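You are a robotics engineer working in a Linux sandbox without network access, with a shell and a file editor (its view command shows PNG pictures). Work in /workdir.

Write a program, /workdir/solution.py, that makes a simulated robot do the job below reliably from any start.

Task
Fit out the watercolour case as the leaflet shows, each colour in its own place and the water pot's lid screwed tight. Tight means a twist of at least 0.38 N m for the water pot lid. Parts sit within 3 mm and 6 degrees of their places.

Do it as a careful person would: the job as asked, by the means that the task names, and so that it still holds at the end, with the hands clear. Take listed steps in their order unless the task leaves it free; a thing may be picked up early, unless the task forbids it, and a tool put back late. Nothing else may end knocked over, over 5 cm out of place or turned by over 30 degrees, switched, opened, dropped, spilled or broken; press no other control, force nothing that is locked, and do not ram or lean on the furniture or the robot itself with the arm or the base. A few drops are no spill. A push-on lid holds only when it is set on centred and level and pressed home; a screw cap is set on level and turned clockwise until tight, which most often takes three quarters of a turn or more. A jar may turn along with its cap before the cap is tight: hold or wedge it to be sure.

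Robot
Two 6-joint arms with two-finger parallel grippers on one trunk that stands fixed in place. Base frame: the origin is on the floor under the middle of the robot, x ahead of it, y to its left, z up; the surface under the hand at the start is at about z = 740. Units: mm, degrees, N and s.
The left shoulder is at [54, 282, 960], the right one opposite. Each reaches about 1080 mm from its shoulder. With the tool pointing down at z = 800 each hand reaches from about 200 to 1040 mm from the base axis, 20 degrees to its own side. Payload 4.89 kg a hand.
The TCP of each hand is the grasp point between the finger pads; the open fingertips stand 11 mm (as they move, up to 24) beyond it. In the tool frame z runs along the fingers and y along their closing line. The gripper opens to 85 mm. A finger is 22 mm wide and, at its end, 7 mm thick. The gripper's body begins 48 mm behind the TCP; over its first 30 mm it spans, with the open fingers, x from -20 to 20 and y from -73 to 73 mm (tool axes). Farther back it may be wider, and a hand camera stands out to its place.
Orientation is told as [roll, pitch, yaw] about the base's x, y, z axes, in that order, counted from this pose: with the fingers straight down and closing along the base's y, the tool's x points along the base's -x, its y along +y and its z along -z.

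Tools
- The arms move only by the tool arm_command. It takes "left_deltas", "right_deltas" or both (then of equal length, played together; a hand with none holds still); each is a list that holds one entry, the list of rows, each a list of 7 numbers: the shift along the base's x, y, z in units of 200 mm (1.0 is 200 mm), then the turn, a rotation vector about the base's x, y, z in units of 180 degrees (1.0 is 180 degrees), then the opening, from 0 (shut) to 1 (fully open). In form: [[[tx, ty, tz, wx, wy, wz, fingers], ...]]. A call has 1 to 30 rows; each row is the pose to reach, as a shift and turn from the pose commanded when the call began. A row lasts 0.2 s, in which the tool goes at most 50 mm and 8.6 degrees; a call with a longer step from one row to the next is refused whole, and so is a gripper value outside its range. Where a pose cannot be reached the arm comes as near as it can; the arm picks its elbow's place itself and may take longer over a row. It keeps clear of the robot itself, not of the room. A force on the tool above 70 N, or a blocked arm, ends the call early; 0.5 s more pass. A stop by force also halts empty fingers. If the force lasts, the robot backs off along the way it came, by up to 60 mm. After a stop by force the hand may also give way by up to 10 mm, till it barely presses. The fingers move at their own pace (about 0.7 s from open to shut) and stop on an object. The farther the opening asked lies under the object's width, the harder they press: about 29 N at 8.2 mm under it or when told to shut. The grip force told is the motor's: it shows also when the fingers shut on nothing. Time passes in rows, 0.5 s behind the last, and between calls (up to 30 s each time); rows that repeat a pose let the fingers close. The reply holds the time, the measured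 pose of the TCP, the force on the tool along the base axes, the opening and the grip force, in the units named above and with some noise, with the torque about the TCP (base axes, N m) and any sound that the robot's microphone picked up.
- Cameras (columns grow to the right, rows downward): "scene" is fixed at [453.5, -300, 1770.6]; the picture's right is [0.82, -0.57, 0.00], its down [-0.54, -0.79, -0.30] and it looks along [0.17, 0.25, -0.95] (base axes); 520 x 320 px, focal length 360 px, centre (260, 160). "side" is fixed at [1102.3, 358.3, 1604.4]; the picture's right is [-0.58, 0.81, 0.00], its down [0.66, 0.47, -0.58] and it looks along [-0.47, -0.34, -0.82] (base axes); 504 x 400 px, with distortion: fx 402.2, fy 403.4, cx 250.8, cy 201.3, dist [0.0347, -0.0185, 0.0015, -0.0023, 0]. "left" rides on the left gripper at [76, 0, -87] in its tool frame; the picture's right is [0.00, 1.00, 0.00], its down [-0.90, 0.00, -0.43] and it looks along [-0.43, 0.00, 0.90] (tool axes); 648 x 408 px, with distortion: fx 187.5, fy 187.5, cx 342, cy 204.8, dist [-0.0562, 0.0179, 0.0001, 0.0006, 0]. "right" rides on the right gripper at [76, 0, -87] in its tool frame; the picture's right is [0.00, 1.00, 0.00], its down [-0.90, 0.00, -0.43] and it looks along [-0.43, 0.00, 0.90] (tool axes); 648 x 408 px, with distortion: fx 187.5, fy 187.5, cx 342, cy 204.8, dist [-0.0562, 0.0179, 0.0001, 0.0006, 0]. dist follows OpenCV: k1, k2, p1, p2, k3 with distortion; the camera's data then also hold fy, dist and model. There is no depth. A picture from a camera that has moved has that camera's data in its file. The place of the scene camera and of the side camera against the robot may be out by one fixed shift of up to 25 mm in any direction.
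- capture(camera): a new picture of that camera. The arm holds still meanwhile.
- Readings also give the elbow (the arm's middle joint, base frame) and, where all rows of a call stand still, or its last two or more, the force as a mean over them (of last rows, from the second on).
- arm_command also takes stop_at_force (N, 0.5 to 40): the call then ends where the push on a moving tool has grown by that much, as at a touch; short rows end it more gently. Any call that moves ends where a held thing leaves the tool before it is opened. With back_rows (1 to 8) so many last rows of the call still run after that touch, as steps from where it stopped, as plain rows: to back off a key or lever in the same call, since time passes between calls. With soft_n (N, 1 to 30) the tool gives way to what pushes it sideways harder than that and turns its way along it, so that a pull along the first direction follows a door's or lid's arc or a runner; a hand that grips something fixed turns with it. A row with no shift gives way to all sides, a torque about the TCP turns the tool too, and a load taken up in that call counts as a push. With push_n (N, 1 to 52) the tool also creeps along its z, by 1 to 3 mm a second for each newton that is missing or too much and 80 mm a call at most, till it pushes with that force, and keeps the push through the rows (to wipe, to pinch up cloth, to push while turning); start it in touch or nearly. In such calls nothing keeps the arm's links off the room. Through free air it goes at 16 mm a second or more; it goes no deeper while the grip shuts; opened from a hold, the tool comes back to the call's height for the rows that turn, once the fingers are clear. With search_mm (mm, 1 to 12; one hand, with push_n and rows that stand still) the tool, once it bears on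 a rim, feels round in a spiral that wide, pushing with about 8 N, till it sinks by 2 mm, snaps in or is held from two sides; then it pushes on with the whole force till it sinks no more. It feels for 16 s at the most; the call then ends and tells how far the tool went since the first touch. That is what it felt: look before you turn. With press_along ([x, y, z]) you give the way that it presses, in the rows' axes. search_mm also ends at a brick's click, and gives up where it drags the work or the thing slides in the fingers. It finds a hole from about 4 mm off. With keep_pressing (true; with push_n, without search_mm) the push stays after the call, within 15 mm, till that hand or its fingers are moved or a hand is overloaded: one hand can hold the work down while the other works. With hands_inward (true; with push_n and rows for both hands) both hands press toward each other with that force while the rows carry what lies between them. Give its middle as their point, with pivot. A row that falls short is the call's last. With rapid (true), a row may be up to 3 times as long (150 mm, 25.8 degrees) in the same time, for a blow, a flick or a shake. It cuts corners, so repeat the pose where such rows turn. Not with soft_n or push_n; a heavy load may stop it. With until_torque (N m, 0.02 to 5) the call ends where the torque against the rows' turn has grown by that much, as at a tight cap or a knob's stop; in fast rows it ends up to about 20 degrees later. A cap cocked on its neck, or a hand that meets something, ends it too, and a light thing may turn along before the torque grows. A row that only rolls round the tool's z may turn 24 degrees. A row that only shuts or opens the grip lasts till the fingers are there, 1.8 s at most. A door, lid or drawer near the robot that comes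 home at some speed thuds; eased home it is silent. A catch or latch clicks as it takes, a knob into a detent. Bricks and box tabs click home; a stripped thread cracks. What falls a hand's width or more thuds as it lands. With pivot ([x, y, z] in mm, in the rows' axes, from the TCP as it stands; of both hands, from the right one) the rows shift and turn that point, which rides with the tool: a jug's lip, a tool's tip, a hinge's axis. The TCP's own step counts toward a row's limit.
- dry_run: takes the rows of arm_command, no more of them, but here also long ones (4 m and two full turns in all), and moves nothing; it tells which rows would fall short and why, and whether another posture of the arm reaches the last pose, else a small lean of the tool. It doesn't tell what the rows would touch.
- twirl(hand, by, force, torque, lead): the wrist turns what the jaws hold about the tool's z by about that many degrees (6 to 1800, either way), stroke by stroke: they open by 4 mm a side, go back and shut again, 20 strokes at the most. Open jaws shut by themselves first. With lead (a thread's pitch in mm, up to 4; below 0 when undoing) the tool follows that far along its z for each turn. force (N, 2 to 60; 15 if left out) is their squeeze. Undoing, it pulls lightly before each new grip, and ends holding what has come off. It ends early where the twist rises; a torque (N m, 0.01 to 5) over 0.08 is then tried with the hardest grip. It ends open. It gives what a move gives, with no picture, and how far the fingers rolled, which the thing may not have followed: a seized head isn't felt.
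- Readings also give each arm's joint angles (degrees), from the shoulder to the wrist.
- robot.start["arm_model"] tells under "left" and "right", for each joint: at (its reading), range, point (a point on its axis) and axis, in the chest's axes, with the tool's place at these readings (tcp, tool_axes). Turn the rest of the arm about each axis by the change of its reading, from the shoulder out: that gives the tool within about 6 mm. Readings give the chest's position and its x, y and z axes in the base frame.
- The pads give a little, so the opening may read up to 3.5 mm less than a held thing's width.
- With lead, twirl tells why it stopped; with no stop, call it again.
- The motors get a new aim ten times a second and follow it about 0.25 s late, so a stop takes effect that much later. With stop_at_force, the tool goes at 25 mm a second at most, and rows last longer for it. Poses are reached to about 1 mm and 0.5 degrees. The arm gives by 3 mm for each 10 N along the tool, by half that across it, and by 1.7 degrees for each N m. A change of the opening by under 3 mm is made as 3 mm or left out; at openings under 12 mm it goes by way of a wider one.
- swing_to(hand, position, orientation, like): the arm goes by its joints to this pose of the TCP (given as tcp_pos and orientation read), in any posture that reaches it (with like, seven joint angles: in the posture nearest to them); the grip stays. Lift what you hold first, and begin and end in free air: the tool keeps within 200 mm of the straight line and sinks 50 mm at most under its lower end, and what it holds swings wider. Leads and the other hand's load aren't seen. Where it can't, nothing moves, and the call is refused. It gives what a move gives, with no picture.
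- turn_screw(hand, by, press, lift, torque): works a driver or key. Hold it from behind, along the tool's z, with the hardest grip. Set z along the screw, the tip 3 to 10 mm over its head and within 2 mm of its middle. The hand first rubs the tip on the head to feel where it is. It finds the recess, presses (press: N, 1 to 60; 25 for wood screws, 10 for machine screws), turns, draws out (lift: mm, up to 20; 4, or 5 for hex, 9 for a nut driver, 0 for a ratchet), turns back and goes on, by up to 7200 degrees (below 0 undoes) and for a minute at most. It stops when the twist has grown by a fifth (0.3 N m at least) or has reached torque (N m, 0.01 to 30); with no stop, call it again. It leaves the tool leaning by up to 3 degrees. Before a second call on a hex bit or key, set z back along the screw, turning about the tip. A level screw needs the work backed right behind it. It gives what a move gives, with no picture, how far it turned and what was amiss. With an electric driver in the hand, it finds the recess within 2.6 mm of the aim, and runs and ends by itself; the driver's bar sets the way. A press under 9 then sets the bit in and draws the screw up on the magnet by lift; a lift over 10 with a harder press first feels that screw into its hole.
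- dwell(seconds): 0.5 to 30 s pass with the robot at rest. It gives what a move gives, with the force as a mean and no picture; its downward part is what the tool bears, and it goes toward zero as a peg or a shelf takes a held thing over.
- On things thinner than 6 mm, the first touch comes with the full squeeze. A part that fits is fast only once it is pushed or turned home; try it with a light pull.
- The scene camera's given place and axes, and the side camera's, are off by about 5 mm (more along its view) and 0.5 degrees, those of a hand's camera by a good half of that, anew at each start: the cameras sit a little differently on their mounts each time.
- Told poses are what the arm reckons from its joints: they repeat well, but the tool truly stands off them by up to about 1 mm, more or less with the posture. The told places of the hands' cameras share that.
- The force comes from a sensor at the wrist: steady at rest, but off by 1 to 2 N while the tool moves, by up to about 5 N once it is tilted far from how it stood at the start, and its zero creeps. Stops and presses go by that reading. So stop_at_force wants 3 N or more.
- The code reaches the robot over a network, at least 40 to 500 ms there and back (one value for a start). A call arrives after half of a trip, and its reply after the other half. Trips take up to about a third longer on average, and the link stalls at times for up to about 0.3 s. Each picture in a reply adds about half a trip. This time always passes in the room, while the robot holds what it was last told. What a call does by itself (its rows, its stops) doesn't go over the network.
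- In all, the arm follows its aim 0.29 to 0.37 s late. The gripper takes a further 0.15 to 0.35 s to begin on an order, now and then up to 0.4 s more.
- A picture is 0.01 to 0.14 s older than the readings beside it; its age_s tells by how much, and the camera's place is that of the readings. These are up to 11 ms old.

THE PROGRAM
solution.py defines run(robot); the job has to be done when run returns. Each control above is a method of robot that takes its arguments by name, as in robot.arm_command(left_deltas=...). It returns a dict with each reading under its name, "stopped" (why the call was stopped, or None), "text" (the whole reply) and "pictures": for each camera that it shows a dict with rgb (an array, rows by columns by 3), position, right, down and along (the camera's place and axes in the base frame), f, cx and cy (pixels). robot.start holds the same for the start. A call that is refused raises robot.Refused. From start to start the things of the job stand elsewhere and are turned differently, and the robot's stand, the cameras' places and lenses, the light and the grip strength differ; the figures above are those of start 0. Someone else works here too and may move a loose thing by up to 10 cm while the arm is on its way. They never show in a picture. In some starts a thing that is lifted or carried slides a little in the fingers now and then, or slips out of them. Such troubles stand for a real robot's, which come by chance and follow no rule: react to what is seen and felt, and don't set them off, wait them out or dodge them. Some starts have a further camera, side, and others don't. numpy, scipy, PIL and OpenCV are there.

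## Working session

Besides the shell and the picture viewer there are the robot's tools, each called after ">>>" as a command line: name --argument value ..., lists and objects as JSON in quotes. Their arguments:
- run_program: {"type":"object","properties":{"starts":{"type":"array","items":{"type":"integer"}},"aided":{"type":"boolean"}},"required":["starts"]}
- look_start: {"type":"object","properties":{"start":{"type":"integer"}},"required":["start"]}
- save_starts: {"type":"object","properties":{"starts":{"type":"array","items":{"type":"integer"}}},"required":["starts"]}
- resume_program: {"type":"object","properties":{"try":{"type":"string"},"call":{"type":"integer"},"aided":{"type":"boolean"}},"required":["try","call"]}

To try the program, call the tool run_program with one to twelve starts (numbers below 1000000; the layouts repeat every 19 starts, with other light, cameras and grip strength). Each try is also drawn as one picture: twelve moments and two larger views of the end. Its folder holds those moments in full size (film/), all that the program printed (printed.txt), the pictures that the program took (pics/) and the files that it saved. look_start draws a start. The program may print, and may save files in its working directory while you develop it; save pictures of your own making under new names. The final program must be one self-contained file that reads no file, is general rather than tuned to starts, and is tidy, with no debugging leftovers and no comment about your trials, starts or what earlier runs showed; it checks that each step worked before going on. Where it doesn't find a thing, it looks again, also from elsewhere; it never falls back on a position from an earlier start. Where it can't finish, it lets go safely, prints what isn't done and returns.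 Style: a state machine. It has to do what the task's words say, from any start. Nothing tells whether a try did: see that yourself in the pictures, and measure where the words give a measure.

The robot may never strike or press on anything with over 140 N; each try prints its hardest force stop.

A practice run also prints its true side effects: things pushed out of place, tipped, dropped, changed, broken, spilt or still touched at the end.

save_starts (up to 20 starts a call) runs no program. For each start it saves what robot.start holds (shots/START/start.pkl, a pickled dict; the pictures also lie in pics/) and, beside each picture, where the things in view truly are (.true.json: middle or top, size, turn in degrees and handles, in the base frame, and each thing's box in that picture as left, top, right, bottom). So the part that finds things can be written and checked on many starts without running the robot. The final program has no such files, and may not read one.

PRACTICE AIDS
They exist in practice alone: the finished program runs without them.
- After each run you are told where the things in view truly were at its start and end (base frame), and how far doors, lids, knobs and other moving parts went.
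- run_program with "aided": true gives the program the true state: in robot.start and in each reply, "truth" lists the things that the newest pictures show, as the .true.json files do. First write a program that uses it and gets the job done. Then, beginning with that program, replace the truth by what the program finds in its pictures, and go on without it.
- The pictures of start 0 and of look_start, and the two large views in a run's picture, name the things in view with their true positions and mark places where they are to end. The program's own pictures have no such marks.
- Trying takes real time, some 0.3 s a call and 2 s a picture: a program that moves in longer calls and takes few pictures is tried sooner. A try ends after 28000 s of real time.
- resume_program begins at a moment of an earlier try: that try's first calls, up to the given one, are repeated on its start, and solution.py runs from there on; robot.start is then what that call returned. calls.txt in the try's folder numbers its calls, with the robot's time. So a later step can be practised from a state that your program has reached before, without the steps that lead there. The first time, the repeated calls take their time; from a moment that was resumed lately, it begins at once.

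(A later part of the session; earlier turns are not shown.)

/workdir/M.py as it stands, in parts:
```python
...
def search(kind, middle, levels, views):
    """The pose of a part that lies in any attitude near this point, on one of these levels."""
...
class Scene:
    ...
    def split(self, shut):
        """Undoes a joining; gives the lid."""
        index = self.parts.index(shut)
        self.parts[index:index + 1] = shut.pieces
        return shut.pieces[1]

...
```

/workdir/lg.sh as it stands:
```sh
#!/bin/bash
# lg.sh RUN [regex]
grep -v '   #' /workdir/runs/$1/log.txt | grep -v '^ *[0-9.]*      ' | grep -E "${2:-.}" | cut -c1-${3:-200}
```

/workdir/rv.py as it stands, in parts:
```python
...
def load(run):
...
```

>>> run_program --starts '[100,101,102,103,104,105,106,107,108,109,110,111]' --aided true

```text
start 100: the program ran to its end; ended at 1092 s after 502 calls; force stops 0; side effects: none; picture: runs/022_start100/film.png
truly, at the start (base frame, mm): watercolour case middle [715.0, -10.0, 760.0], turned -90.0 degrees; pan rail middle [580.0, -295.0, 753.0], turned -90.0 degrees; white paint pan middle [521.0, 423.0, 749.0], turned 50.0 degrees; yellow paint pan middle [803.0, 366.0, 756.0], turned -88.0 degrees; orange paint pan middle [732.0, 408.0, 756.0], turned 140.0 degrees; red paint pan middle [770.0, 252.0, 756.0], turned -141.0 degrees; pink paint pan middle [593.0, 351.0, 756.0], turned -55.0 degrees; purple paint pan middle [702.0, 329.0, 756.0], turned -47.0 degrees; pan rail middle [650.0, -295.0, 753.0], turned -90.0 degrees; blue paint pan middle [696.0, 266.0, 756.0], turned 67.0 degrees; teal paint pan middle [531.0, 94.0, 752.0], turned -112.0 degrees; green paint pan middle [532.0, 312.0, 753.0], turned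 43.0 degrees; beige paint pan middle [740.0, 497.0, 747.0], turned 74.0 degrees; brown paint pan middle [571.0, 475.0, 747.0], turned 94.0 degrees; black paint pan middle [626.0, 444.0, 749.0], turned -133.0 degrees; china mixing dish middle [669.0, -434.0, 756.0], turned 24.0 degrees
truly, at the end (base frame, mm): watercolour case middle [715.0, -10.0, 760.0], turned -90.0 degrees; pan rail middle [760.0, 45.0, 761.0], turned -90.0 degrees; white paint pan middle [760.0, 109.0, 767.0], turned -90.0 degrees; yellow paint pan middle [760.0, 84.0, 767.0], turned -90.0 degrees; orange paint pan middle [760.0, 58.0, 767.0], turned 90.0 degrees; red paint pan middle [760.0, 33.0, 767.0], turned -90.0 degrees; pink paint pan middle [760.0, 6.0, 767.0], turned -90.0 degrees; purple paint pan middle [760.0, -19.0, 767.0], turned -90.0 degrees; pan rail middle [699.0, 45.0, 761.0], turned -90.0 degrees; blue paint pan middle [699.0, 110.0, 767.0], turned 90.0 degrees; teal paint pan middle [699.0, 84.0, 767.0], turned -90.0 degrees; green paint pan middle [699.0, 58.0, 767.0], turned -90.0 degrees; beige paint pan middle [700.0, 32.0, 767.0], turned 90.0 degrees; brown paint pan middle [700.0, 6.0, 767.0], turned 90.0 degrees; black paint pan middle [699.0, -19.0, 767.0], turned -90.0 degrees; china mixing dish middle [698.0, -98.0, 764.0], turned 90.0 degrees
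The case is fitted out.
t 1092.0 cpu 38

start 101: the program ran to its end; ended at 1088 s after 546 calls; force stops 0; side effects: none; picture: runs/022_start101/film.png
truly, at the start (base frame, mm): watercolour case middle [815.0, 40.0, 760.0], turned -90.0 degrees; pan rail middle [680.0, -245.0, 753.0], turned -90.0 degrees; white paint pan middle [827.0, 382.0, 756.0], turned 87.0 degrees; yellow paint pan middle [739.0, 523.0, 747.0], turned -63.0 degrees; orange paint pan middle [881.0, 486.0, 749.0], turned -15.0 degrees; red paint pan middle [632.0, 156.0, 753.0], turned -67.0 degrees; pink paint pan middle [641.0, 460.0, 756.0], turned 59.0 degrees; purple paint pan middle [629.0, 329.0, 752.0], turned 38.0 degrees; pan rail middle [760.0, -350.0, 753.0], turned 69.0 degrees; blue paint pan middle [692.0, 176.0, 756.0], turned -149.0 degrees; teal paint pan middle [816.0, 442.0, 756.0], turned 136.0 degrees; green paint pan middle [903.0, 361.0, 756.0], turned -177.0 degrees; beige paint pan middle [715.0, 339.0, 756.0], turned 79.0 degrees; brown paint pan middle [814.0, 283.0, 756.0], turned -79.0 degrees; black paint pan middle [877.0, 427.0, 756.0], turned 136.0 degrees; china mixing dish middle [861.0, -372.0, 756.0], turned -63.0 degrees
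truly, at the end (base frame, mm): watercolour case middle [815.0, 40.0, 760.0], turned -90.0 degrees; pan rail middle [860.0, 96.0, 761.0], turned -90.0 degrees; white paint pan middle [860.0, 160.0, 767.0], turned 90.0 degrees; yellow paint pan middle [860.0, 135.0, 767.0], turned -91.0 degrees; orange paint pan middle [860.0, 108.0, 767.0], turned 90.0 degrees; red paint pan middle [860.0, 82.0, 767.0], turned -90.0 degrees; pink paint pan middle [860.0, 57.0, 767.0], turned 90.0 degrees; purple paint pan middle [860.0, 31.0, 767.0], turned -90.0 degrees; pan rail middle [799.0, 96.0, 761.0], turned 90.0 degrees; blue paint pan middle [799.0, 160.0, 767.0], turned -90.0 degrees; teal paint pan middle [799.0, 135.0, 767.0], turned 90.0 degrees; green paint pan middle [799.0, 108.0, 767.0], turned 90.0 degrees; beige paint pan middle [799.0, 83.0, 767.0], turned 90.0 degrees; brown paint pan middle [799.0, 57.0, 767.0], turned -90.0 degrees; black paint pan middle [799.0, 31.0, 767.0], turned 90.0 degrees; china mixing dish middle [798.0, -48.0, 764.0], turned -90.0 degrees
Setback with the white pan: it is not where it was seen
The case is fitted out.
t 1087.6 cpu 49

start 102: the program ran to its end; ended at 975 s after 538 calls; force stops 0; side effects: none; picture: runs/022_start102/film.png
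truly, at the start (base frame, mm): watercolour case middle [665.0, -10.0, 760.0], turned -90.0 degrees; pan rail middle [530.0, -295.0, 753.0], turned -90.0 degrees; white paint pan middle [769.0, 186.0, 756.0], turned -101.0 degrees; yellow paint pan middle [561.0, 343.0, 756.0], turned 6.0 degrees; orange paint pan middle [663.0, 409.0, 756.0], turned 30.0 degrees; red paint pan middle [561.0, 229.0, 756.0], turned 69.0 degrees; pink paint pan middle [500.0, 329.0, 756.0], turned -80.0 degrees; purple paint pan middle [616.0, 425.0, 754.0], turned -129.0 degrees; pan rail middle [600.0, -295.0, 753.0], turned -90.0 degrees; blue paint pan middle [630.0, 274.0, 756.0], turned -84.0 degrees; teal paint pan middle [485.0, 285.0, 754.0], turned -120.0 degrees; green paint pan middle [553.0, 439.0, 747.0], turned -176.0 degrees; beige paint pan middle [728.0, 411.0, 756.0], turned -81.0 degrees; brown paint pan middle [672.0, 462.0, 747.0], turned 157.0 degrees; black paint pan middle [722.0, 318.0, 756.0], turned -87.0 degrees; china mixing dish middle [673.0, -409.0, 756.0], turned -30.0 degrees
truly, at the end (base frame, mm): watercolour case middle [665.0, -10.0, 760.0], turned -90.0 degrees; pan rail middle [649.0, 46.0, 761.0], turned -90.0 degrees; white paint pan middle [710.0, 110.0, 767.0], turned 90.0 degrees; yellow paint pan middle [710.0, 84.0, 767.0], turned -91.0 degrees; orange paint pan middle [710.0, 58.0, 767.0], turned 90.0 degrees; red paint pan middle [710.0, 32.0, 767.0], turned 90.0 degrees; pink paint pan middle [710.0, 6.0, 767.0], turned -90.0 degrees; purple paint pan middle [710.0, -19.0, 767.0], turned -90.0 degrees; pan rail middle [710.0, 45.0, 761.0], turned -90.0 degrees; blue paint pan middle [650.0, 110.0, 767.0], turned -90.0 degrees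; teal paint pan middle [649.0, 84.0, 767.0], turned -90.0 degrees; green paint pan middle [649.0, 59.0, 767.0], turned 90.0 degrees; beige paint pan middle [649.0, 33.0, 767.0], turned -90.0 degrees; brown paint pan middle [649.0, 7.0, 767.0], turned 90.0 degrees; black paint pan middle [649.0, -19.0, 767.0], turned -90.0 degrees; china mixing dish middle [648.0, -99.0, 764.0], turned 90.0 degrees
Setback with the green pan: stopped in row 2 (left hand): the held thing left the tool; the commanded pose is now the measured one
Setback with the black pan: stopped in row 9 (left hand): the held thing left the tool; the commanded pose is now the measured one
The case is fitted out.
t 975.4 cpu 45

start 103: the program ran to its end; ended at 1128 s after 519 calls; force stops 0; side effects: none; picture: runs/022_start103/film.png
truly, at the start (base frame, mm): watercolour case middle [815.0, 40.0, 760.0], turned -90.0 degrees; pan rail middle [689.0, -296.0, 753.0], turned -96.0 degrees; white paint pan middle [645.0, 433.0, 756.0], turned 141.0 degrees; yellow paint pan middle [679.0, 158.0, 756.0], turned -103.0 degrees; orange paint pan middle [897.0, 227.0, 756.0], turned 104.0 degrees; red paint pan middle [728.0, 279.0, 756.0], turned -137.0 degrees; pink paint pan middle [753.0, 348.0, 756.0], turned -176.0 degrees; purple paint pan middle [866.0, 372.0, 756.0], turned -109.0 degrees; pan rail middle [750.0, -245.0, 753.0], turned -90.0 degrees; blue paint pan middle [799.0, 329.0, 756.0], turned 176.0 degrees; teal paint pan middle [837.0, 476.0, 754.0], turned -45.0 degrees; green paint pan middle [647.0, 271.0, 756.0], turned 167.0 degrees; beige paint pan middle [643.0, 488.0, 747.0], turned 81.0 degrees; brown paint pan middle [628.0, 319.0, 747.0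], turned 0.0 degrees; black paint pan middle [890.0, 433.0, 756.0], turned -13.0 degrees; china mixing dish middle [831.0, -351.0, 756.0], turned 100.0 degrees
truly, at the end (base frame, mm): watercolour case middle [815.0, 40.0, 760.0], turned -90.0 degrees; pan rail middle [860.0, 95.0, 761.0], turned -90.0 degrees; white paint pan middle [860.0, 160.0, 767.0], turned 90.0 degrees; yellow paint pan middle [860.0, 134.0, 767.0], turned -90.0 degrees; orange paint pan middle [860.0, 108.0, 767.0], turned -90.0 degrees; red paint pan middle [860.0, 82.0, 767.0], turned -90.0 degrees; pink paint pan middle [860.0, 56.0, 767.0], turned 90.0 degrees; purple paint pan middle [860.0, 31.0, 767.0], turned -90.0 degrees; pan rail middle [799.0, 96.0, 761.0], turned -90.0 degrees; blue paint pan middle [799.0, 160.0, 767.0], turned 90.0 degrees; teal paint pan middle [799.0, 134.0, 767.0], turned -90.0 degrees; green paint pan middle [800.0, 108.0, 767.0], turned 90.0 degrees; beige paint pan middle [799.0, 83.0, 767.0], turned 90.0 degrees; brown paint pan middle [800.0, 56.0, 767.0], turned -90.0 degrees; black paint pan middle [799.0, 31.0, 767.0], turned -90.0 degrees; china mixing dish middle [798.0, -48.0, 764.0], turned 90.0 degrees
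Setback with the dish: it is not where it was seen
The case is fitted out.
t 1127.6 cpu 44

start 104: the program ran to its end; ended at 1502 s after 824 calls; force stops 0; side effects: none; picture: runs/022_start104/film.png
truly, at the start (base frame, mm): watercolour case middle [715.0, -160.0, 760.0], turned -90.0 degrees; pan rail middle [580.0, -445.0, 753.0], turned -90.0 degrees; white paint pan middle [772.0, 132.0, 756.0], turned 115.0 degrees; yellow paint pan middle [625.0, 41.0, 756.0], turned 71.0 degrees; orange paint pan middle [738.0, 343.0, 747.0], turned 170.0 degrees; red paint pan middle [571.0, 54.0, 756.0], turned 5.0 degrees; pink paint pan middle [523.0, 137.0, 749.0], turned 36.0 degrees; purple paint pan middle [734.0, 63.0, 756.0], turned 133.0 degrees; pan rail middle [650.0, -445.0, 753.0], turned -90.0 degrees; blue paint pan middle [564.0, -20.0, 756.0], turned -173.0 degrees; teal paint pan middle [739.0, 209.0, 756.0], turned 30.0 degrees; green paint pan middle [595.0, 157.0, 756.0], turned -168.0 degrees; beige paint pan middle [701.0, 156.0, 756.0], turned -125.0 degrees; brown paint pan middle [559.0, 264.0, 756.0], turned -137.0 degrees; black paint pan middle [519.0, 203.0, 749.0], turned -94.0 degrees; china mixing dish middle [782.0, -423.0, 756.0], turned 121.0 degrees
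truly, at the end (base frame, mm): watercolour case middle [715.0, -160.0, 760.0], turned -90.0 degrees; pan rail middle [699.0, -105.0, 761.0], turned -90.0 degrees; white paint pan middle [760.0, -40.0, 767.0], turned 90.0 degrees; yellow paint pan middle [761.0, -65.0, 767.0], turned 90.0 degrees; orange paint pan middle [760.0, -92.0, 767.0], turned 91.0 degrees; red paint pan middle [760.0, -117.0, 767.0], turned 90.0 degrees; pink paint pan middle [760.0, -143.0, 767.0], turned -90.0 degrees; purple paint pan middle [760.0, -168.0, 767.0], turned 90.0 degrees; pan rail middle [760.0, -104.0, 761.0], turned -90.0 degrees; blue paint pan middle [699.0, -41.0, 767.0], turned 90.0 degrees; teal paint pan middle [699.0, -66.0, 767.0], turned -90.0 degrees; green paint pan middle [700.0, -92.0, 767.0], turned -90.0 degrees; beige paint pan middle [700.0, -117.0, 767.0], turned -89.0 degrees; brown paint pan middle [699.0, -144.0, 767.0], turned -90.0 degrees; black paint pan middle [700.0, -170.0, 767.0], turned 90.0 degrees; china mixing dish middle [699.0, -248.0, 764.0], turned 90.0 degrees
Setback with the front rail: stopped in row 8 (right hand): the held thing left the tool; the commanded pose is now the measured one
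Setback with the front rail: no way to take it
Setback with the front rail: no way to take it
Setback with the front rail: no way to take it
Setback with the front rail: no way to take it
Setback with the front rail: no way to take it
Setback with the front rail: no way to take it
Setback with the front rail: no way to take it
Setback with the front rail: no way to take it
Setback with the front rail: no way to take it
Setback with the front rail: no way to take it
Setback with the front rail: no way to take it
Setback with the red pan: it does not go into its seat
Setback with the shut water pot: the lid is not between the fingers
The case is fitted out.
t 1502.1 cpu 163

start 105: the program ran to its end; ended at 955 s after 512 calls; force stops 0; side effects: none; picture: runs/022_start105/film.png
truly, at the start (base frame, mm): watercolour case middle [665.0, 40.0, 760.0], turned -90.0 degrees; pan rail middle [499.0, -294.0, 753.0], turned -101.0 degrees; white paint pan middle [563.0, 464.0, 756.0], turned 34.0 degrees; yellow paint pan middle [651.0, 393.0, 756.0], turned 106.0 degrees; orange paint pan middle [591.0, 516.0, 747.0], turned -18.0 degrees; red paint pan middle [642.0, 344.0, 756.0], turned 117.0 degrees; pink paint pan middle [493.0, 386.0, 756.0], turned 163.0 degrees; purple paint pan middle [745.0, 545.0, 747.0], turned -87.0 degrees; pan rail middle [606.0, -349.0, 753.0], turned 75.0 degrees; blue paint pan middle [514.0, 437.0, 756.0], turned -167.0 degrees; teal paint pan middle [690.0, 515.0, 747.0], turned -84.0 degrees; green paint pan middle [579.0, 340.0, 756.0], turned -12.0 degrees; beige paint pan middle [601.0, 273.0, 756.0], turned -161.0 degrees; brown paint pan middle [724.0, 462.0, 756.0], turned 33.0 degrees; black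 paint pan middle [513.0, 197.0, 756.0], turned -79.0 degrees; china mixing dish middle [728.0, -377.0, 756.0], turned -120.0 degrees
truly, at the end (base frame, mm): watercolour case middle [665.0, 40.0, 760.0], turned -90.0 degrees; pan rail middle [710.0, 96.0, 761.0], turned -90.0 degrees; white paint pan middle [709.0, 161.0, 767.0], turned 90.0 degrees; yellow paint pan middle [710.0, 134.0, 767.0], turned 91.0 degrees; orange paint pan middle [710.0, 108.0, 767.0], turned -90.0 degrees; red paint pan middle [710.0, 82.0, 767.0], turned 90.0 degrees; pink paint pan middle [710.0, 57.0, 767.0], turned 90.0 degrees; purple paint pan middle [710.0, 31.0, 767.0], turned 90.0 degrees; pan rail middle [649.0, 96.0, 761.0], turned 90.0 degrees; blue paint pan middle [649.0, 160.0, 767.0], turned 90.0 degrees; teal paint pan middle [649.0, 134.0, 767.0], turned -90.0 degrees; green paint pan middle [649.0, 108.0, 767.0], turned -90.0 degrees; beige paint pan middle [650.0, 83.0, 767.0], turned -90.0 degrees; brown paint pan middle [649.0, 56.0, 767.0], turned 90.0 degrees; black paint pan middle [649.0, 31.0, 767.0], turned -90.0 degrees; china mixing dish middle [649.0, -48.0, 764.0], turned -90.0 degrees
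Setback with the white pan: it is not where it was seen
The case is fitted out.
t 955.0 cpu 45

start 106: the program ran to its end; ended at 883 s after 494 calls; force stops 0; side effects: none; picture: runs/022_start106/film.png
truly, at the start (base frame, mm): watercolour case middle [715.0, 40.0, 760.0], turned -90.0 degrees; pan rail middle [578.0, -314.0, 753.0], turned 80.0 degrees; white paint pan middle [749.0, 248.0, 756.0], turned 116.0 degrees; yellow paint pan middle [562.0, 210.0, 756.0], turned 115.0 degrees; orange paint pan middle [529.0, 423.0, 752.0], turned 109.0 degrees; red paint pan middle [799.0, 508.0, 747.0], turned -169.0 degrees; pink paint pan middle [712.0, 426.0, 756.0], turned -132.0 degrees; purple paint pan middle [667.0, 292.0, 756.0], turned 160.0 degrees; pan rail middle [650.0, -245.0, 753.0], turned -90.0 degrees; blue paint pan middle [622.0, 541.0, 747.0], turned -95.0 degrees; teal paint pan middle [568.0, 164.0, 756.0], turned 45.0 degrees; green paint pan middle [576.0, 256.0, 756.0], turned 98.0 degrees; beige paint pan middle [687.0, 541.0, 747.0], turned 48.0 degrees; brown paint pan middle [785.0, 437.0, 756.0], turned 124.0 degrees; black paint pan middle [713.0, 296.0, 756.0], turned 97.0 degrees; china mixing dish middle [752.0, -360.0, 756.0], turned -94.0 degrees
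truly, at the end (base frame, mm): watercolour case middle [715.0, 40.0, 760.0], turned -90.0 degrees; pan rail middle [760.0, 96.0, 761.0], turned 90.0 degrees; white paint pan middle [760.0, 160.0, 767.0], turned 90.0 degrees; yellow paint pan middle [760.0, 134.0, 767.0], turned 90.0 degrees; orange paint pan middle [760.0, 108.0, 767.0], turned 90.0 degrees; red paint pan middle [760.0, 83.0, 767.0], turned 90.0 degrees; pink paint pan middle [759.0, 57.0, 767.0], turned -90.0 degrees; purple paint pan middle [760.0, 31.0, 767.0], turned 90.0 degrees; pan rail middle [699.0, 96.0, 761.0], turned -90.0 degrees; blue paint pan middle [699.0, 160.0, 767.0], turned -90.0 degrees; teal paint pan middle [699.0, 134.0, 767.0], turned 90.0 degrees; green paint pan middle [699.0, 108.0, 767.0], turned 90.0 degrees; beige paint pan middle [699.0, 83.0, 767.0], turned 90.0 degrees; brown paint pan middle [699.0, 56.0, 767.0], turned -90.0 degrees; black paint pan middle [699.0, 31.0, 767.0], turned 90.0 degrees; china mixing dish middle [698.0, -48.0, 764.0], turned -90.0 degrees
The case is fitted out.
t 883.4 cpu 41

start 107: the program ran to its end; ended at 1118 s after 645 calls; force stops 0; side effects: palette blue on the floor; picture: runs/022_start107/film.png
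truly, at the start (base frame, mm): watercolour case middle [665.0, -60.0, 760.0], turned -90.0 degrees; pan rail middle [530.0, -345.0, 753.0], turned -90.0 degrees; white paint pan middle [668.0, 164.0, 756.0], turned -1.0 degrees; yellow paint pan middle [475.0, 268.0, 747.0], turned 23.0 degrees; orange paint pan middle [538.0, 314.0, 756.0], turned -64.0 degrees; red paint pan middle [587.0, 139.0, 756.0], turned 56.0 degrees; pink paint pan middle [643.0, 386.0, 751.0], turned 164.0 degrees; purple paint pan middle [481.0, 34.0, 752.0], turned 53.0 degrees; pan rail middle [599.0, -322.0, 753.0], turned 103.0 degrees; blue paint pan middle [740.0, 381.0, 747.0], turned 89.0 degrees; teal paint pan middle [710.0, 271.0, 756.0], turned 32.0 degrees; green paint pan middle [743.0, 324.0, 756.0], turned 94.0 degrees; beige paint pan middle [555.0, 207.0, 756.0], turned 177.0 degrees; brown paint pan middle [651.0, 116.0, 756.0], turned 91.0 degrees; black paint pan middle [483.0, 389.0, 747.0], turned -48.0 degrees; china mixing dish middle [662.0, -471.0, 756.0], turned -177.0 degrees
truly, at the end (base frame, mm): watercolour case middle [665.0, -60.0, 760.0], turned -90.0 degrees; pan rail middle [649.0, -4.0, 761.0], turned -90.0 degrees; white paint pan middle [711.0, 60.0, 767.0], turned 90.0 degrees; yellow paint pan middle [711.0, 35.0, 767.0], turned -90.0 degrees; orange paint pan middle [710.0, 8.0, 767.0], turned -90.0 degrees; red paint pan middle [710.0, -17.0, 767.0], turned 90.0 degrees; pink paint pan middle [710.0, -43.0, 767.0], turned 90.0 degrees; purple paint pan middle [710.0, -69.0, 767.0], turned 90.0 degrees; pan rail middle [710.0, -4.0, 761.0], turned 90.0 degrees; blue paint pan middle [270.0, 84.0, 7.0], turned 163.0 degrees; teal paint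 pan middle [710.0, 271.0, 756.0], turned 32.0 degrees; green paint pan middle [743.0, 324.0, 756.0], turned 94.0 degrees; beige paint pan middle [555.0, 207.0, 756.0], turned 177.0 degrees; brown paint pan middle [656.0, 170.0, 756.0], turned 180.0 degrees; black paint pan middle [483.0, 389.0, 747.0], turned -48.0 degrees; china mixing dish middle [662.0, -471.0, 756.0], turned -177.0 degrees
Setback with the blue pan: stopped in row 4 (left hand): the held thing left the tool; the commanded pose is now the measured one
Setback with the blue pan: no way to take it
Setback with the blue pan: no way to take it
Setback with the sponge: the grip missed
Setback with the sponge: stopped in row 2 (right hand): the held thing left the tool; the commanded pose is now the measured one
Setback with the sponge: stopped in row 2 (right hand): the held thing left the tool; the commanded pose is now the measured one
Setback with the sponge: stopped in row 2 (right hand): the held thing left the tool; the commanded pose is now the measured one
Setback with the blue pan: it is not where it was seen
Setback with the blue pan: no way to take it
Setback with the blue pan: no way to take it
Setback with the blue pan: no way to take it
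Setback with the blue pan: no way to take it
Setback with the blue pan: no way to take it
Setback with the blue pan: no way to take it
Setback with the blue pan: it is not where it was seen
Setback with the blue pan: no way to take it
Setback with the blue pan: no way to take it
Setback with the blue pan: no way to take it
Setback with the blue pan: no way to take it
Setback with the blue pan: no way to take it
Setback with the blue pan: it is not where it was seen
Setback with the blue pan: it is not where it was seen
Setback with the blue pan: no way to take it
Setback with the blue pan: it is not where it was seen
Setback with the blue pan: it is not where it was seen
Setback with the blue pan: no way to take it
Not done: blue pan, teal pan, green pan, beige pan, brown pan, black pan, sponge, dish, water pot, lid, brush.
t 1118.1 cpu 200

start 108: the program ran to its end; ended at 1419 s after 766 calls; force stops 0; side effects: none; picture: runs/022_start108/film.png
truly, at the start (base frame, mm): watercolour case middle [815.0, -160.0, 760.0], turned -90.0 degrees; pan rail middle [715.0, -581.0, 753.0], turned 13.0 degrees; white paint pan middle [850.0, 315.0, 747.0], turned 133.0 degrees; yellow paint pan middle [651.0, -22.0, 756.0], turned 168.0 degrees; orange paint pan middle [765.0, 180.0, 756.0], turned -74.0 degrees; red paint pan middle [823.0, 24.0, 756.0], turned 171.0 degrees; pink paint pan middle [666.0, 47.0, 756.0], turned -76.0 degrees; purple paint pan middle [669.0, 261.0, 756.0], turned -22.0 degrees; pan rail middle [706.0, -447.0, 753.0], turned 82.0 degrees; blue paint pan middle [799.0, 290.0, 747.0], turned 107.0 degrees; teal paint pan middle [731.0, 33.0, 756.0], turned 51.0 degrees; green paint pan middle [842.0, 161.0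, 756.0], turned 15.0 degrees; beige paint pan middle [890.0, 21.0, 756.0], turned -111.0 degrees; brown paint pan middle [825.0, 103.0, 756.0], turned -52.0 degrees; black paint pan middle [895.0, 148.0, 756.0], turned 126.0 degrees; china mixing dish middle [874.0, -517.0, 756.0], turned -177.0 degrees
truly, at the end (base frame, mm): watercolour case middle [815.0, -160.0, 760.0], turned -90.0 degrees; pan rail middle [860.0, -105.0, 761.0], turned 90.0 degrees; white paint pan middle [860.0, -40.0, 767.0], turned -90.0 degrees; yellow paint pan middle [860.0, -66.0, 767.0], turned 90.0 degrees; orange paint pan middle [860.0, -92.0, 767.0], turned -90.0 degrees; red paint pan middle [860.0, -118.0, 767.0], turned 90.0 degrees; pink paint pan middle [860.0, -144.0, 767.0], turned -90.0 degrees; purple paint pan middle [859.0, -170.0, 767.0], turned -90.0 degrees; pan rail middle [799.0, -104.0, 761.0], turned 90.0 degrees; blue paint pan middle [799.0, -39.0, 767.0], turned 90.0 degrees; teal paint pan middle [799.0, -65.0, 767.0], turned 91.0 degrees; green paint pan middle [799.0, -91.0, 767.0], turned 90.0 degrees; beige paint pan middle [799.0, -117.0, 767.0], turned 90.0 degrees; brown paint pan middle [799.0, -142.0, 767.0], turned -90.0 degrees; black paint pan middle [799.0, -169.0, 767.0], turned 90.0 degrees; china mixing dish middle [798.0, -248.0, 764.0], turned -90.0 degrees
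Setback with the red pan: it is not where it was seen
Setback with the red pan: it is not where it was seen
Setback with the blue pan: it is not where it was seen
Setback with the beige pan: it does not go into its seat
Setback with the beige pan: stopped in row 11 (right hand): the held thing left the tool; the commanded pose is now the measured one
Setback with the brown pan: stopped in row 6 (left hand): the held thing left the tool; the commanded pose is now the measured one
Setback with the sponge: stopped in row 1 (right hand): the held thing left the tool; the commanded pose is now the measured one
The case is fitted out.
t 1418.7 cpu 80

start 109: the program ran to its end; ended at 1169 s after 653 calls; force stops 0; side effects: none; picture: runs/022_start109/film.png
truly, at the start (base frame, mm): watercolour case middle [815.0, -10.0, 760.0], turned -90.0 degrees; pan rail middle [679.0, -354.0, 753.0], turned -94.0 degrees; white paint pan middle [723.0, 201.0, 756.0], turned -77.0 degrees; yellow paint pan middle [687.0, 313.0, 756.0], turned -147.0 degrees; orange paint pan middle [787.0, 384.0, 756.0], turned 100.0 degrees; red paint pan middle [613.0, 339.0, 747.0], turned 11.0 degrees; pink paint pan middle [767.0, 496.0, 747.0], turned 124.0 degrees; purple paint pan middle [865.0, 377.0, 756.0], turned 42.0 degrees; pan rail middle [750.0, -295.0, 753.0], turned -90.0 degrees; blue paint pan middle [810.0, 237.0, 756.0], turned 21.0 degrees; teal paint pan middle [818.0, 440.0, 747.0], turned 147.0 degrees; green paint pan middle [676.0, 142.0, 756.0], turned 139.0 degrees; beige paint pan middle [819.0, 291.0, 756.0], turned 118.0 degrees; brown paint pan middle [724.0, 410.0, 756.0], turned -147.0 degrees; black paint pan middle [626.0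, 240.0, 751.0], turned 102.0 degrees; china mixing dish middle [894.0, -399.0, 756.0], turned -1.0 degrees
truly, at the end (base frame, mm): watercolour case middle [815.0, -10.0, 760.0], turned -90.0 degrees; pan rail middle [799.0, 45.0, 761.0], turned -90.0 degrees; white paint pan middle [860.0, 109.0, 767.0], turned -90.0 degrees; yellow paint pan middle [860.0, 84.0, 767.0], turned -90.0 degrees; orange paint pan middle [860.0, 58.0, 767.0], turned 90.0 degrees; red paint pan middle [860.0, 32.0, 767.0], turned -90.0 degrees; pink paint pan middle [860.0, 6.0, 767.0], turned 90.0 degrees; purple paint pan middle [860.0, -19.0, 767.0], turned -90.0 degrees; pan rail middle [860.0, 45.0, 761.0], turned -90.0 degrees; blue paint pan middle [799.0, 110.0, 767.0], turned 90.0 degrees; teal paint pan middle [800.0, 84.0, 767.0], turned 90.0 degrees; green paint pan middle [799.0, 58.0, 767.0], turned 91.0 degrees; beige paint pan middle [800.0, 33.0, 767.0], turned 90.0 degrees; brown paint pan middle [799.0, 6.0, 767.0], turned -90.0 degrees; black paint pan middle [799.0, -20.0, 767.0], turned 90.0 degrees; china mixing dish middle [798.0, -98.0, 764.0], turned 90.0 degrees
Setback with the teal pan: the grip missed
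Setback with the teal pan: the grip missed
Setback with the teal pan: the grip missed
Setback with the green pan: stopped in row 8 (left hand): the held thing left the tool; the commanded pose is now the measured one
Setback with the green pan: it is not where it was seen
Setback with the water pot: stopped in row 6 (right hand): the held thing left the tool; the commanded pose is now the measured one
The case is fitted out.
t 1169.3 cpu 60

start 110: the program ran to its end; ended at 978 s after 497 calls; force stops 0; side effects: none; picture: runs/022_start110/film.png
truly, at the start (base frame, mm): watercolour case middle [665.0, -60.0, 760.0], turned -90.0 degrees; pan rail middle [530.0, -345.0, 753.0], turned -90.0 degrees; white paint pan middle [673.0, 336.0, 756.0], turned 155.0 degrees; yellow paint pan middle [483.0, 187.0, 753.0], turned 140.0 degrees; orange paint pan middle [721.0, 362.0, 756.0], turned 120.0 degrees; red paint pan middle [734.0, 324.0, 756.0], turned 88.0 degrees; pink paint pan middle [507.0, 249.0, 756.0], turned -104.0 degrees; purple paint pan middle [530.0, 334.0, 756.0], turned 135.0 degrees; pan rail middle [600.0, -345.0, 753.0], turned -90.0 degrees; blue paint pan middle [677.0, 262.0, 756.0], turned -129.0 degrees; teal paint pan middle [504.0, 102.0, 756.0], turned -15.0 degrees; green paint pan middle [494.0, 388.0, 747.0], turned -65.0 degrees; beige paint pan middle [571.0, 358.0, 756.0], turned 0.0 degrees; brown paint pan middle [692.0, 187.0, 756.0], turned -71.0 degrees; black paint pan middle [587.0, 168.0, 756.0], turned 100.0 degrees; china mixing dish middle [731.0, -425.0, 756.0], turned 127.0 degrees
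truly, at the end (base frame, mm): watercolour case middle [665.0, -60.0, 760.0], turned -90.0 degrees; pan rail middle [649.0, -4.0, 761.0], turned -90.0 degrees; white paint pan middle [710.0, 60.0, 767.0], turned 89.0 degrees; yellow paint pan middle [710.0, 34.0, 767.0], turned 90.0 degrees; orange paint pan middle [710.0, 8.0, 767.0], turned 90.0 degrees; red paint pan middle [710.0, -18.0, 767.0], turned 90.0 degrees; pink paint pan middle [710.0, -44.0, 767.0], turned -90.0 degrees; purple paint pan middle [710.0, -69.0, 767.0], turned 90.0 degrees; pan rail middle [710.0, -4.0, 761.0], turned -90.0 degrees; blue paint pan middle [649.0, 60.0, 767.0], turned -90.0 degrees; teal paint pan middle [649.0, 35.0, 767.0], turned -90.0 degrees; green paint pan middle [649.0, 8.0, 767.0], turned -90.0 degrees; beige paint pan middle [649.0, -17.0, 767.0], turned -90.0 degrees; brown paint pan middle [649.0, -43.0, 767.0], turned -90.0 degrees; black paint pan middle [649.0, -69.0, 767.0], turned 90.0 degrees; china mixing dish middle [648.0, -148.0, 764.0], turned 90.0 degrees
Setback with the sponge: it does not go into its seat
The case is fitted out.
t 978.0 cpu 38

start 111: the program ran to its end; ended at 1221 s after 573 calls; force stops 0; side effects: none; picture: runs/022_start111/film.png
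truly, at the start (base frame, mm): watercolour case middle [815.0, -110.0, 760.0], turned -90.0 degrees; pan rail middle [680.0, -395.0, 753.0], turned -90.0 degrees; white paint pan middle [914.0, 80.0, 756.0], turned 12.0 degrees; yellow paint pan middle [696.0, 254.0, 756.0], turned 61.0 degrees; orange paint pan middle [845.0, 317.0, 756.0], turned -129.0 degrees; red paint pan middle [678.0, 158.0, 756.0], turned -32.0 degrees; pink paint pan middle [802.0, 220.0, 756.0], turned 108.0 degrees; purple paint pan middle [644.0, 310.0, 756.0], turned 12.0 degrees; pan rail middle [750.0, -395.0, 753.0], turned -90.0 degrees; blue paint pan middle [628.0, 69.0, 752.0], turned -95.0 degrees; teal paint pan middle [645.0, 208.0, 756.0], turned 134.0 degrees; green paint pan middle [740.0, 135.0, 756.0], turned 127.0 degrees; beige paint pan middle [692.0, 62.0, 756.0], turned -40.0 degrees; brown paint pan middle [807.0, 76.0, 756.0], turned -31.0 degrees; black paint pan middle [814.0, 398.0, 747.0], turned -24.0 degrees; china mixing dish middle [882.0, -470.0, 756.0], turned 65.0 degrees
truly, at the end (base frame, mm): watercolour case middle [815.0, -110.0, 760.0], turned -90.0 degrees; pan rail middle [799.0, -55.0, 761.0], turned -90.0 degrees; white paint pan middle [861.0, 9.0, 767.0], turned -90.0 degrees; yellow paint pan middle [860.0, -16.0, 767.0], turned 90.0 degrees; orange paint pan middle [860.0, -42.0, 767.0], turned -90.0 degrees; red paint pan middle [861.0, -67.0, 767.0], turned -90.0 degrees; pink paint pan middle [860.0, -94.0, 767.0], turned 90.0 degrees; purple paint pan middle [860.0, -120.0, 767.0], turned -90.0 degrees; pan rail middle [860.0, -55.0, 761.0], turned -90.0 degrees; blue paint pan middle [799.0, 10.0, 767.0], turned -90.0 degrees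; teal paint pan middle [799.0, -16.0, 767.0], turned 90.0 degrees; green paint pan middle [799.0, -42.0, 767.0], turned 90.0 degrees; beige paint pan middle [799.0, -68.0, 767.0], turned -90.0 degrees; brown paint pan middle [800.0, -94.0, 767.0], turned 90.0 degrees; black paint pan middle [799.0, -119.0, 767.0], turned -90.0 degrees; china mixing dish middle [798.0, -198.0, 764.0], turned 91.0 degrees
Setback with the water pot: stopped in row 6 (right hand): the held thing left the tool; the commanded pose is now the measured one
Setback with the water pot: it left the fingers
The case is fitted out.
t 1221.1 cpu 52
```

```bash
cd /workdir && cp -r src src_022
grep -v '^ *[0-9.]*      ' runs/022_start107/log.txt | grep -B22 -m1 SETBACK | cut -c1-220; ./lg.sh 022_start107 'seen|SETBACK' 180 | awk '$1>380' | head -24
```

```text
 370.6   held TRUE purple paint pan e[ 0.2  0.1 -1.5] t4 y90.0 case (666.0 -59.2 749.2|t0.0 y-0.2)
 370.6 seat purple pan cpu34
 372.2    #206 l 2  o20 [711.3, -69.1, 807.8] [0.2, 0.3, -90.0] F [-0.6, -0.4, -0.1] T [0.05, -0.07, 0.01] w 30.5 36.2  
 375.9    #207 l 14 {'stop_at_force': 4} o20 [710.7, -68.8, 789.0] [0.2, 0.3, -90.0] F [-0.4, 0.5, 2.7] T [0.0, 0.06, 0.02] w 30.5 36.4  
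 375.9   height -1.2
 377.5    #208 l 2  o37 [710.7, -69.0, 787.1] [0.2, 0.3, -90.0] F [0.1, 0.0, -0.3] T [-0.02, 0.01, 0.01] w 36.7 0.0  
 379.6    #209 l 6  o37 [710.3, -68.7, 831.9] [0.2, 0.3, -90.0] F [-0.4, -0.2, -0.5] T [0.02, -0.07, 0.01] w 36.7 0.0  
 379.6 check purple pan cpu34
 379.6    #210 pic left
 379.6 look blue pan cpu34
 383.5    #211 l 13  o33 [743.0, 456.5, 839.6] [-0.3, -0.3, -1.1] F [0.0, -0.7, -0.4] T [0.1, 0.01, -0.01] w 32.8 0.1  
 383.5    #212 pic left
 385.6    #213 l 5  o33 [741.8, 381.3, 819.1] [-0.3, -0.3, -1.2] F [-0.5, 0.2, -0.3] T [-0.04, -0.07, 0.0] w 32.8 0.1  
 385.6    #214 pic left
 385.6   seen (740.0 381.9 747.2|t0.0 y89.0) 0.83 TRUE blue paint pan e[0.  0.9 0.2] t0 y89.0 plan left False (740.0 381.9 773.8|t0.0 h-1.0) > (681.5 193.0 782.8|t0.0 h-0.2) w19/33
 385.6 take blue pan cpu34
 387.4    #215 l 2  o33 [739.9, 381.8, 809.1] [-0.3, -0.3, -1.2] F [0.6, -0.1, -0.5] T [0.0, 0.08, 0.01] w 32.8 0.0  
 390.6    #216 l 12 {'stop_at_force': 6} o33 [740.5, 381.7, 773.3] [-0.3, -0.3, -1.2] F [0.5, 0.0, -0.4] T [-0.01, 0.06, 0.01] w 32.8 0.2  
 392.4    #217 l 2  o9 [740.6, 381.7, 773.6] [-0.2, -0.3, -1.2] F [0.4, 0.1, 0.6] T [0.01, 0.03, 0.02] w 18.8 30.4  
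 394.5    #218 l 6  o9 [739.8, 381.4, 813.5] [-0.3, -0.3, -1.2] F [-0.4, -0.4, -0.8] T [0.05, -0.06, -0.02] w 18.8 30.3  
 394.5 bring blue pan cpu34
 396.0    #219 l 10  o9 [720.2, 315.0, 833.1] [0.3, -0.3, -0.4] F [-0.2, 0.1, -0.9] T [-0.03, -0.04, 0.0] w 10.1 0.1 stopped in row 4 (left hand): the held thing left the tool; the commanded pose is now the measured one 
 396.0   SETBACK stopped in row 4 (left hand): the held thing left the tool; the commanded pose is now the measured one
 385.6   seen (740.0 381.9 747.2|t0.0 y89.0) 0.83 TRUE blue paint pan e[0.  0.9 0.2] t0 y89.0 plan left False (740.0 381.9 773.8|t0.0 h-1.0) > (681.5 193.0 782.8|t0.0 h-0.2) w19/33
 396.0   SETBACK stopped in row 4 (left hand): the held thing left the tool; the commanded pose is now the measured one
 409.0   SETBACK no way to take it
 424.2   SETBACK no way to take it
 451.4   seen (747.9 -281.0 759.2|t0.0 y97.0) 0.73  plan right False (747.9 -281.0 778.6|t0.0 h7.0) > (705.2 -291.1 778.6|t0.0 h-0.2) w40/54
 462.7   SETBACK the grip missed
 477.7   seen (750.1 -281.2 759.2|t0.0 y97.2) 0.72  plan right False (750.1 -281.2 778.6|t0.0 h7.2) > (705.2 -291.1 778.6|t0.0 h-0.2) w40/54
 485.1   SETBACK stopped in row 2 (right hand): the held thing left the tool; the commanded pose is now the measured one
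 488.8   seen (752.5 -280.6 759.2|t0.0 y95.5) 0.64  plan right False (752.5 -280.6 778.6|t0.0 h5.5) > (705.2 -291.1 778.6|t0.0 h-0.2) w40/54
 496.0   SETBACK stopped in row 2 (right hand): the held thing left the tool; the commanded pose is now the measured one
 499.6   seen (750.2 -281.0 759.2|t0.0 y95.0) 0.70  plan right False (750.2 -281.0 778.6|t0.0 h5.0) > (705.2 -291.1 778.6|t0.0 h-0.2) w40/54
 507.7   SETBACK stopped in row 2 (right hand): the held thing left the tool; the commanded pose is now the measured one
 512.2   seen (751.7 -281.3 759.2|t0.0 y101.3) 0.70  plan right False (751.7 -281.3 778.6|t0.0 h11.3) > (705.2 -291.1 778.6|t0.0 h-0.2) w40/54
 536.5   SETBACK it is not where it was seen
 545.5   SETBACK no way to take it
 557.5   SETBACK no way to take it
 569.3   SETBACK no way to take it
 581.0   SETBACK no way to take it
 603.7   SETBACK no way to take it
 615.3   SETBACK no way to take it
 638.2   SETBACK it is not where it was seen
 695.4   SETBACK no way to take it
 718.9   SETBACK no way to take it
 735.0   SETBACK no way to take it
```

```bash
cd /workdir && export OMP_NUM_THREADS=1 && cat > s47.py <<'EOF'
import re,glob,pickle,numpy as np
np.set_printoptions(precision=0,suppress=True)
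for f in sorted(glob.glob('runs/0[12]*/log.txt')):
    if f[5:8]<'018': continue
    L=[l for l in open(f)]; V=None
    for i,l in enumerate(L):
        if 'SETBACK' in l and ('left the' in l):
            V=V or pickle.load(open(f.replace('log.txt','V.pkl'),'rb'))
            calls=[x for x in L[:i] if re.match(r' *[\d.]+ +#\d+ [lr] ',x)]; P=lambda x:np.array(eval(re.search(r'o\d+ (\[.*?\])',x)[1]))
            n=int(re.search(r'#(\d+)',calls[-1])[1]); seen=[x for x in L[:i] if ' seen ' in x][-1]; nm=re.search(r'TRUE (.*?) e\[',seen); nm=nm and nm[1]
            part=re.search(r'recover (.*) cpu',L[i+1])[1]; row=re.search(r'row (\d+)',l)
            tr=[t for e in V if n<e['n']<n+16 for t in e['truth'] or [] if t['name']==nm and 'rail' not in nm]
            z=re.search(r'seen \(\S+ \S+ (\S+)\|t(\S+) .*plan \w+ \w+ \(\S+ \S+ (\S+)\|t(\S+)',seen)
            print(f[5:17],part[:11].ljust(11),seen.split()[-1],'dz%.0f'%(float(z[3])-float(z[1])),'row',row and row[1],'from',P(calls[-2]),'stop',P(calls[-1]),'lands',tr and (np.array(tr[0]['centre'])-[*P(calls[-1])[:2],0],tr[0]['tilt']))
EOF
python s47.py
```

```text
019_start16/ water pot   w39/53 dz15 row 14 from [ 837. -603.  814.] stop [ 845. -533.  846.] lands []
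019_start18/ orange pan  w30/44 dz23 row 6 from [733. 387. 779.] stop [733. 387. 819.] lands (array([  0.,   0., 756.]), 0)
019_start18/ pink pan    w30/44 dz23 row 12 from [669. 523. 809.] stop [750. 108. 841.] lands (array([ -0., 135., 756.]), 0)
019_start18/ brown pan   w30/44 dz23 row 16 from [548. 222. 819.] stop [699.  57. 815.] lands (array([ -1.,  -5., 770.]), 17)
020_start9/l red pan     w30/44 dz23 row 6 from [571.  53. 779.] stop [571.  54. 819.] lands (array([ -1.,   0., 756.]), 0)
020_start9/l pink pan    w30/44 dz23 row 6 from [658. 114. 819.] stop [697.  16. 829.] lands (array([-30.,  73., 756.]), 0)
020_start9/l beige pan   w30/44 dz23 row 6 from [701. 156. 819.] stop [700.  37. 830.] lands (array([  1.,  90., 756.]), 0)
021_start1/l pink pan    w19/33 dz24 row 13 from [564. -46. 820.] stop [754.  72. 805.] lands (array([ -0.,   1., 756.]), 0)
021_start1/l purple pan  w30/44 dz23 row 6 from [689. 214. 779.] stop [689. 215. 819.] lands (array([  1.,  -1., 756.]), 0)
021_start16/ orange pan  w30/44 dz24 row 15 from [844. 315. 820.] stop [850. 154. 829.] lands (array([ 22.,   4., 756.]), 180)
021_start18/ blue pan    w30/44 dz23 row 6 from [615. 490. 771.] stop [615. 490. 810.] lands (array([ -1.,  -1., 747.]), 0)
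021_start18/ black pan   w30/44 dz23 row 15 from [681. 459. 819.] stop [699.  30. 816.] lands (array([  4.,   1., 769.]), 11)
022_start102 green pan   w30/44 dz26 row 2 from [553. 440. 773.] stop [554. 440. 778.] lands (array([  0.,  -4., 747.]), 0)
022_start102 black pan   w30/44 dz23 row 9 from [723. 319. 819.] stop [667.  64. 829.] lands (array([ 21.,  96., 756.]), 0)
022_start104 front rail  w37/51 dz21 row 8 from [ 580. -445.  814.] stop [ 656. -226.  824.] lands []
022_start107 blue pan    w19/33 dz27 row 4 from [740. 381. 814.] stop [720. 315. 833.] lands (array([-450., -231.,    7.]), 180)
022_start107 sponge      w40/54 dz19 row 2 from [ 750. -281.  778.] stop [ 750. -281.  778.] lands []
022_start107 sponge      w40/54 dz19 row 2 from [ 752. -281.  778.] stop [ 752. -281.  779.] lands []
022_start107 sponge      w40/54 dz19 row 2 from [ 751. -281.  779.] stop [ 750. -281.  778.] lands []
022_start108 beige pan   w30/44 dz23 row 11 from [ 800. -115.  822.] stop [730.  71. 828.] lands (array([ 29., -48., 756.]), 180)
022_start108 brown pan   w30/44 dz23 row 6 from [825. 103. 779.] stop [824. 103. 818.] lands (array([ -0.,   0., 756.]), 0)
022_start108 sponge      w40/54 dz20 row 1 from [ 937. -533.  812.] stop [ 937. -533.  829.] lands []
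022_start109 green pan   w30/44 dz23 row 8 from [675. 142. 819.] stop [769.  80. 829.] lands (array([-43.,  28., 774.]), 0)
022_start109 water pot   w39/53 dz16 row 6 from [ 915. -340.  786.] stop [ 915. -340.  825.] lands []
022_start111 water pot   w39/53 dz14 row 6 from [ 838. -606.  773.] stop [ 837. -605.  813.] lands []
022_start111 water pot   w39/53 dz16 row None from [ 857. -432.  825.] stop [ 861. -224.  822.] lands []
```

```bash
cd /workdir && ./lg.sh 022_start109 'teal paint|SETBACK' 190 | head -9; echo; grep -E 'front rail \(|SETBACK|seen' runs/022_start104/log.txt | cut -c1-170 | awk '$1>110' | head -32; echo; ./lg.sh 022_start108 'red paint|blue paint|SETBACK' 150 | head -8;  grep -E ' (red|blue) pan \(' runs/022_start108/log.txt | head -8
```

```text
 480.3   seen (817.5 440.0 746.9|t0.0 y147.4) 0.84 TRUE teal paint pan e[-0.5  0.  -0.1] t0 y147.0 plan left True (817.5 440.0 772.9|t0.0 h-32.6) > (798.5 85.2 792.9|t0.0 h-90.0) w30/44
 491.2   SETBACK the grip missed
 503.1   seen (816.2 438.0 746.9|t0.0 y149.3) 0.84 TRUE teal paint pan e[-0.8  0.  -0.1] t0 y149.0 plan left True (816.2 438.0 772.9|t0.0 h149.3) > (798.5 85.2 792.9|t0.0 h-90.0) w30/44
 512.5   seen (816.0 438.1 746.9|t0.0 y148.5) 0.84 TRUE teal paint pan e[-1.   0.1 -0.1] t0 y149.0 plan left True (816.0 438.1 772.9|t0.0 h148.5) > (798.5 85.2 792.9|t0.0 h90.0) w30/44
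 524.5   SETBACK the grip missed
 539.1   seen (814.8 437.6 746.9|t0.0 y148.5) 0.87 TRUE teal paint pan e[-0.2 -0.4 -0.1] t0 y148.0 plan left True (814.8 437.6 772.9|t0.0 h-31.5) > (798.5 85.2 792.9|t0.0 h-90.0) w30/44
 550.0   SETBACK the grip missed
 561.7   seen (814.1 437.8 746.9|t0.0 y149.1) 0.81 TRUE teal paint pan e[-0.9 -0.2 -0.1] t0 y149.0 plan left True (812.2 439.0 772.8|t5.0 h-30.9) > (798.5 87.5 792.8|t5.0 h-90.0) w30/44
 573.5   held TRUE teal paint pan e[-0.4  0.5  0.4] t1 y90.0 case (814.6 -9.6 748.9|t0.0 y-0.1)

 124.6      front rail (580.3 -445.5 753.2|t0.0 y90.1) 0.79  
 136.9   seen (580.1 -444.9 753.2|t0.0 y90.1) 0.80 TRUE pan rail e[0.1 0.1 0.2] t0 y-90.0 plan right True (580.1 -444.9 774.0|t0.0 h-89.9) > (699.2 -104.6 782.0|t0.0 h-89
 147.6   SETBACK stopped in row 8 (right hand): the held thing left the tool; the commanded pose is now the measured one
 160.5      front rail (760.6 -104.1 761.2|t0.0 y90.3) 0.61  
 160.5   SETBACK no way to take it
 178.8      front rail (760.4 -103.9 761.2|t0.0 y90.4) 0.77  
 178.8   SETBACK no way to take it
 194.9      front rail (760.4 -104.1 761.2|t0.0 y90.4) 0.76  
 194.9   SETBACK no way to take it
 210.1      front rail (760.4 -104.0 761.2|t0.0 y90.5) 0.49  
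 210.1   SETBACK no way to take it
 227.9      front rail (760.5 -104.0 761.2|t0.0 y90.4) 0.76  
 227.9   SETBACK no way to take it
 243.7      front rail (760.4 -104.1 761.2|t0.0 y90.5) 0.74  
 243.7   SETBACK no way to take it
 259.0      front rail (760.4 -104.0 761.2|t0.0 y90.5) 0.78  
 259.0   SETBACK no way to take it
 275.6      front rail (760.4 -104.2 761.2|t0.0 y90.5) 0.35  
 275.6   SETBACK no way to take it
 292.9      front rail (760.4 -104.1 761.2|t0.0 y90.5) 0.77  
 292.9   SETBACK no way to take it
 305.8      front rail (760.5 -104.2 761.2|t0.0 y90.4) 0.75  
 305.8   SETBACK no way to take it
 318.5      front rail (760.4 -104.2 761.2|t0.0 y90.5) 0.74  
 318.5   SETBACK no way to take it
 378.2      front rail (626.4 -318.9 765.8|t9.6 y-89.2) 0.58  
 390.2   seen (624.8 -318.1 769.8|t10.9 y-88.3) 0.86 TRUE pan rail e[-0.2 -0.1 -0.2] t12 y-88.0 plan right True (624.7 -322.1 790.2|t10.9 h-88.3) > (699.0 -104.8 781.9|t0
 393.5   seen (625.0 -318.3 770.3|t11.6 y-88.3) 0.82 TRUE pan rail e[-0.  -0.3  0.3] t12 y-88.0 plan right True (624.7 -322.5 790.7|t11.6 h-88.3) > (699.0 -104.8 781.9|t0
 421.2      front rail (699.2 -104.4 761.1|t0.0 y-89.9) 0.82  S
 428.9   seen (771.6 131.9 756.2|t0.0 y114.8) 0.88 TRUE white paint pan e[-0.4 -0.1  0.2] t0 y115.0 plan right False (771.6 131.9 779.8|t0.0 h24.8) > (653.7 225.0 779.8|t
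 459.8   seen (518.7 203.2 749.7|t90.0 y29.5) 0.59 TRUE black paint pan e[-0.3  0.2  0.7] t90 y-94.0 plan left False (524.6 206.5 774.8|t15.0 h-150.5) > (697.6 103.8 773.
 488.9   seen (681.9 94.3 756.2|t0.0 y-152.1) 0.67 TRUE black paint pan e[-0.1  0.3  0.2] t180 y-150.0 plan left False (681.9 94.3 779.2|t0.0 h27.9) > (679.2 93.0 779.1|t

 385.4   SETBACK it is not where it was seen
 420.9   SETBACK it is not where it was seen
 455.8   seen (822.8 24.1 755.7|t0.0 y170.9) 0.76 TRUE red paint pan e[-0.2  0.1 -0.3] t0 y171.0 plan right False (822.8 24.1 779.4|t0.0 h80.9) > (730
 480.5   seen (730.1 115.0 755.7|t0.0 y119.5) 0.79 TRUE red paint pan e[ 0.1 -0.  -0.3] t0 y120.0 plan right True (730.1 115.0 778.7|t0.0 h-60.5) > (8
 491.6   held TRUE red paint pan e[ 0.3  0.1 -0.6] t0 y90.0 case (814.8 -159.4 748.7|t0.0 y-0.1)
 557.7   SETBACK it is not where it was seen
 574.3   seen (777.9 335.4 746.7|t0.0 y106.0) 0.83 TRUE blue paint pan e[-0.1 -0.6 -0.3] t0 y107.0 plan left True (777.9 335.4 769.7|t0.0 h-74.0) > (7
 586.1   held TRUE blue paint pan e[ 0.1 -0.4  0.6] t0 y90.0 case (813.4 -160.0 748.7|t0.0 y-0.3)
  76.3      red pan (822.5 23.6 755.7|t0.0 y170.9) 0.72  
  76.3      blue pan (799.1 289.3 746.7|t0.0 y106.5) 0.75  
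 126.8      red pan (823.2 24.3 755.7|t0.0 y170.8) 0.76  
 126.8      blue pan (799.1 289.3 746.7|t0.0 y106.5) 0.75  
 167.1      blue pan (799.1 289.3 746.7|t0.0 y106.5) 0.75  
 215.9      red pan (822.4 24.0 755.7|t0.0 y171.0) 0.69  
 215.9      blue pan (798.9 289.5 746.7|t0.0 y106.6) 0.75  
 400.2      red pan (822.3 23.8 755.7|t0.0 y170.5) 0.55  
```

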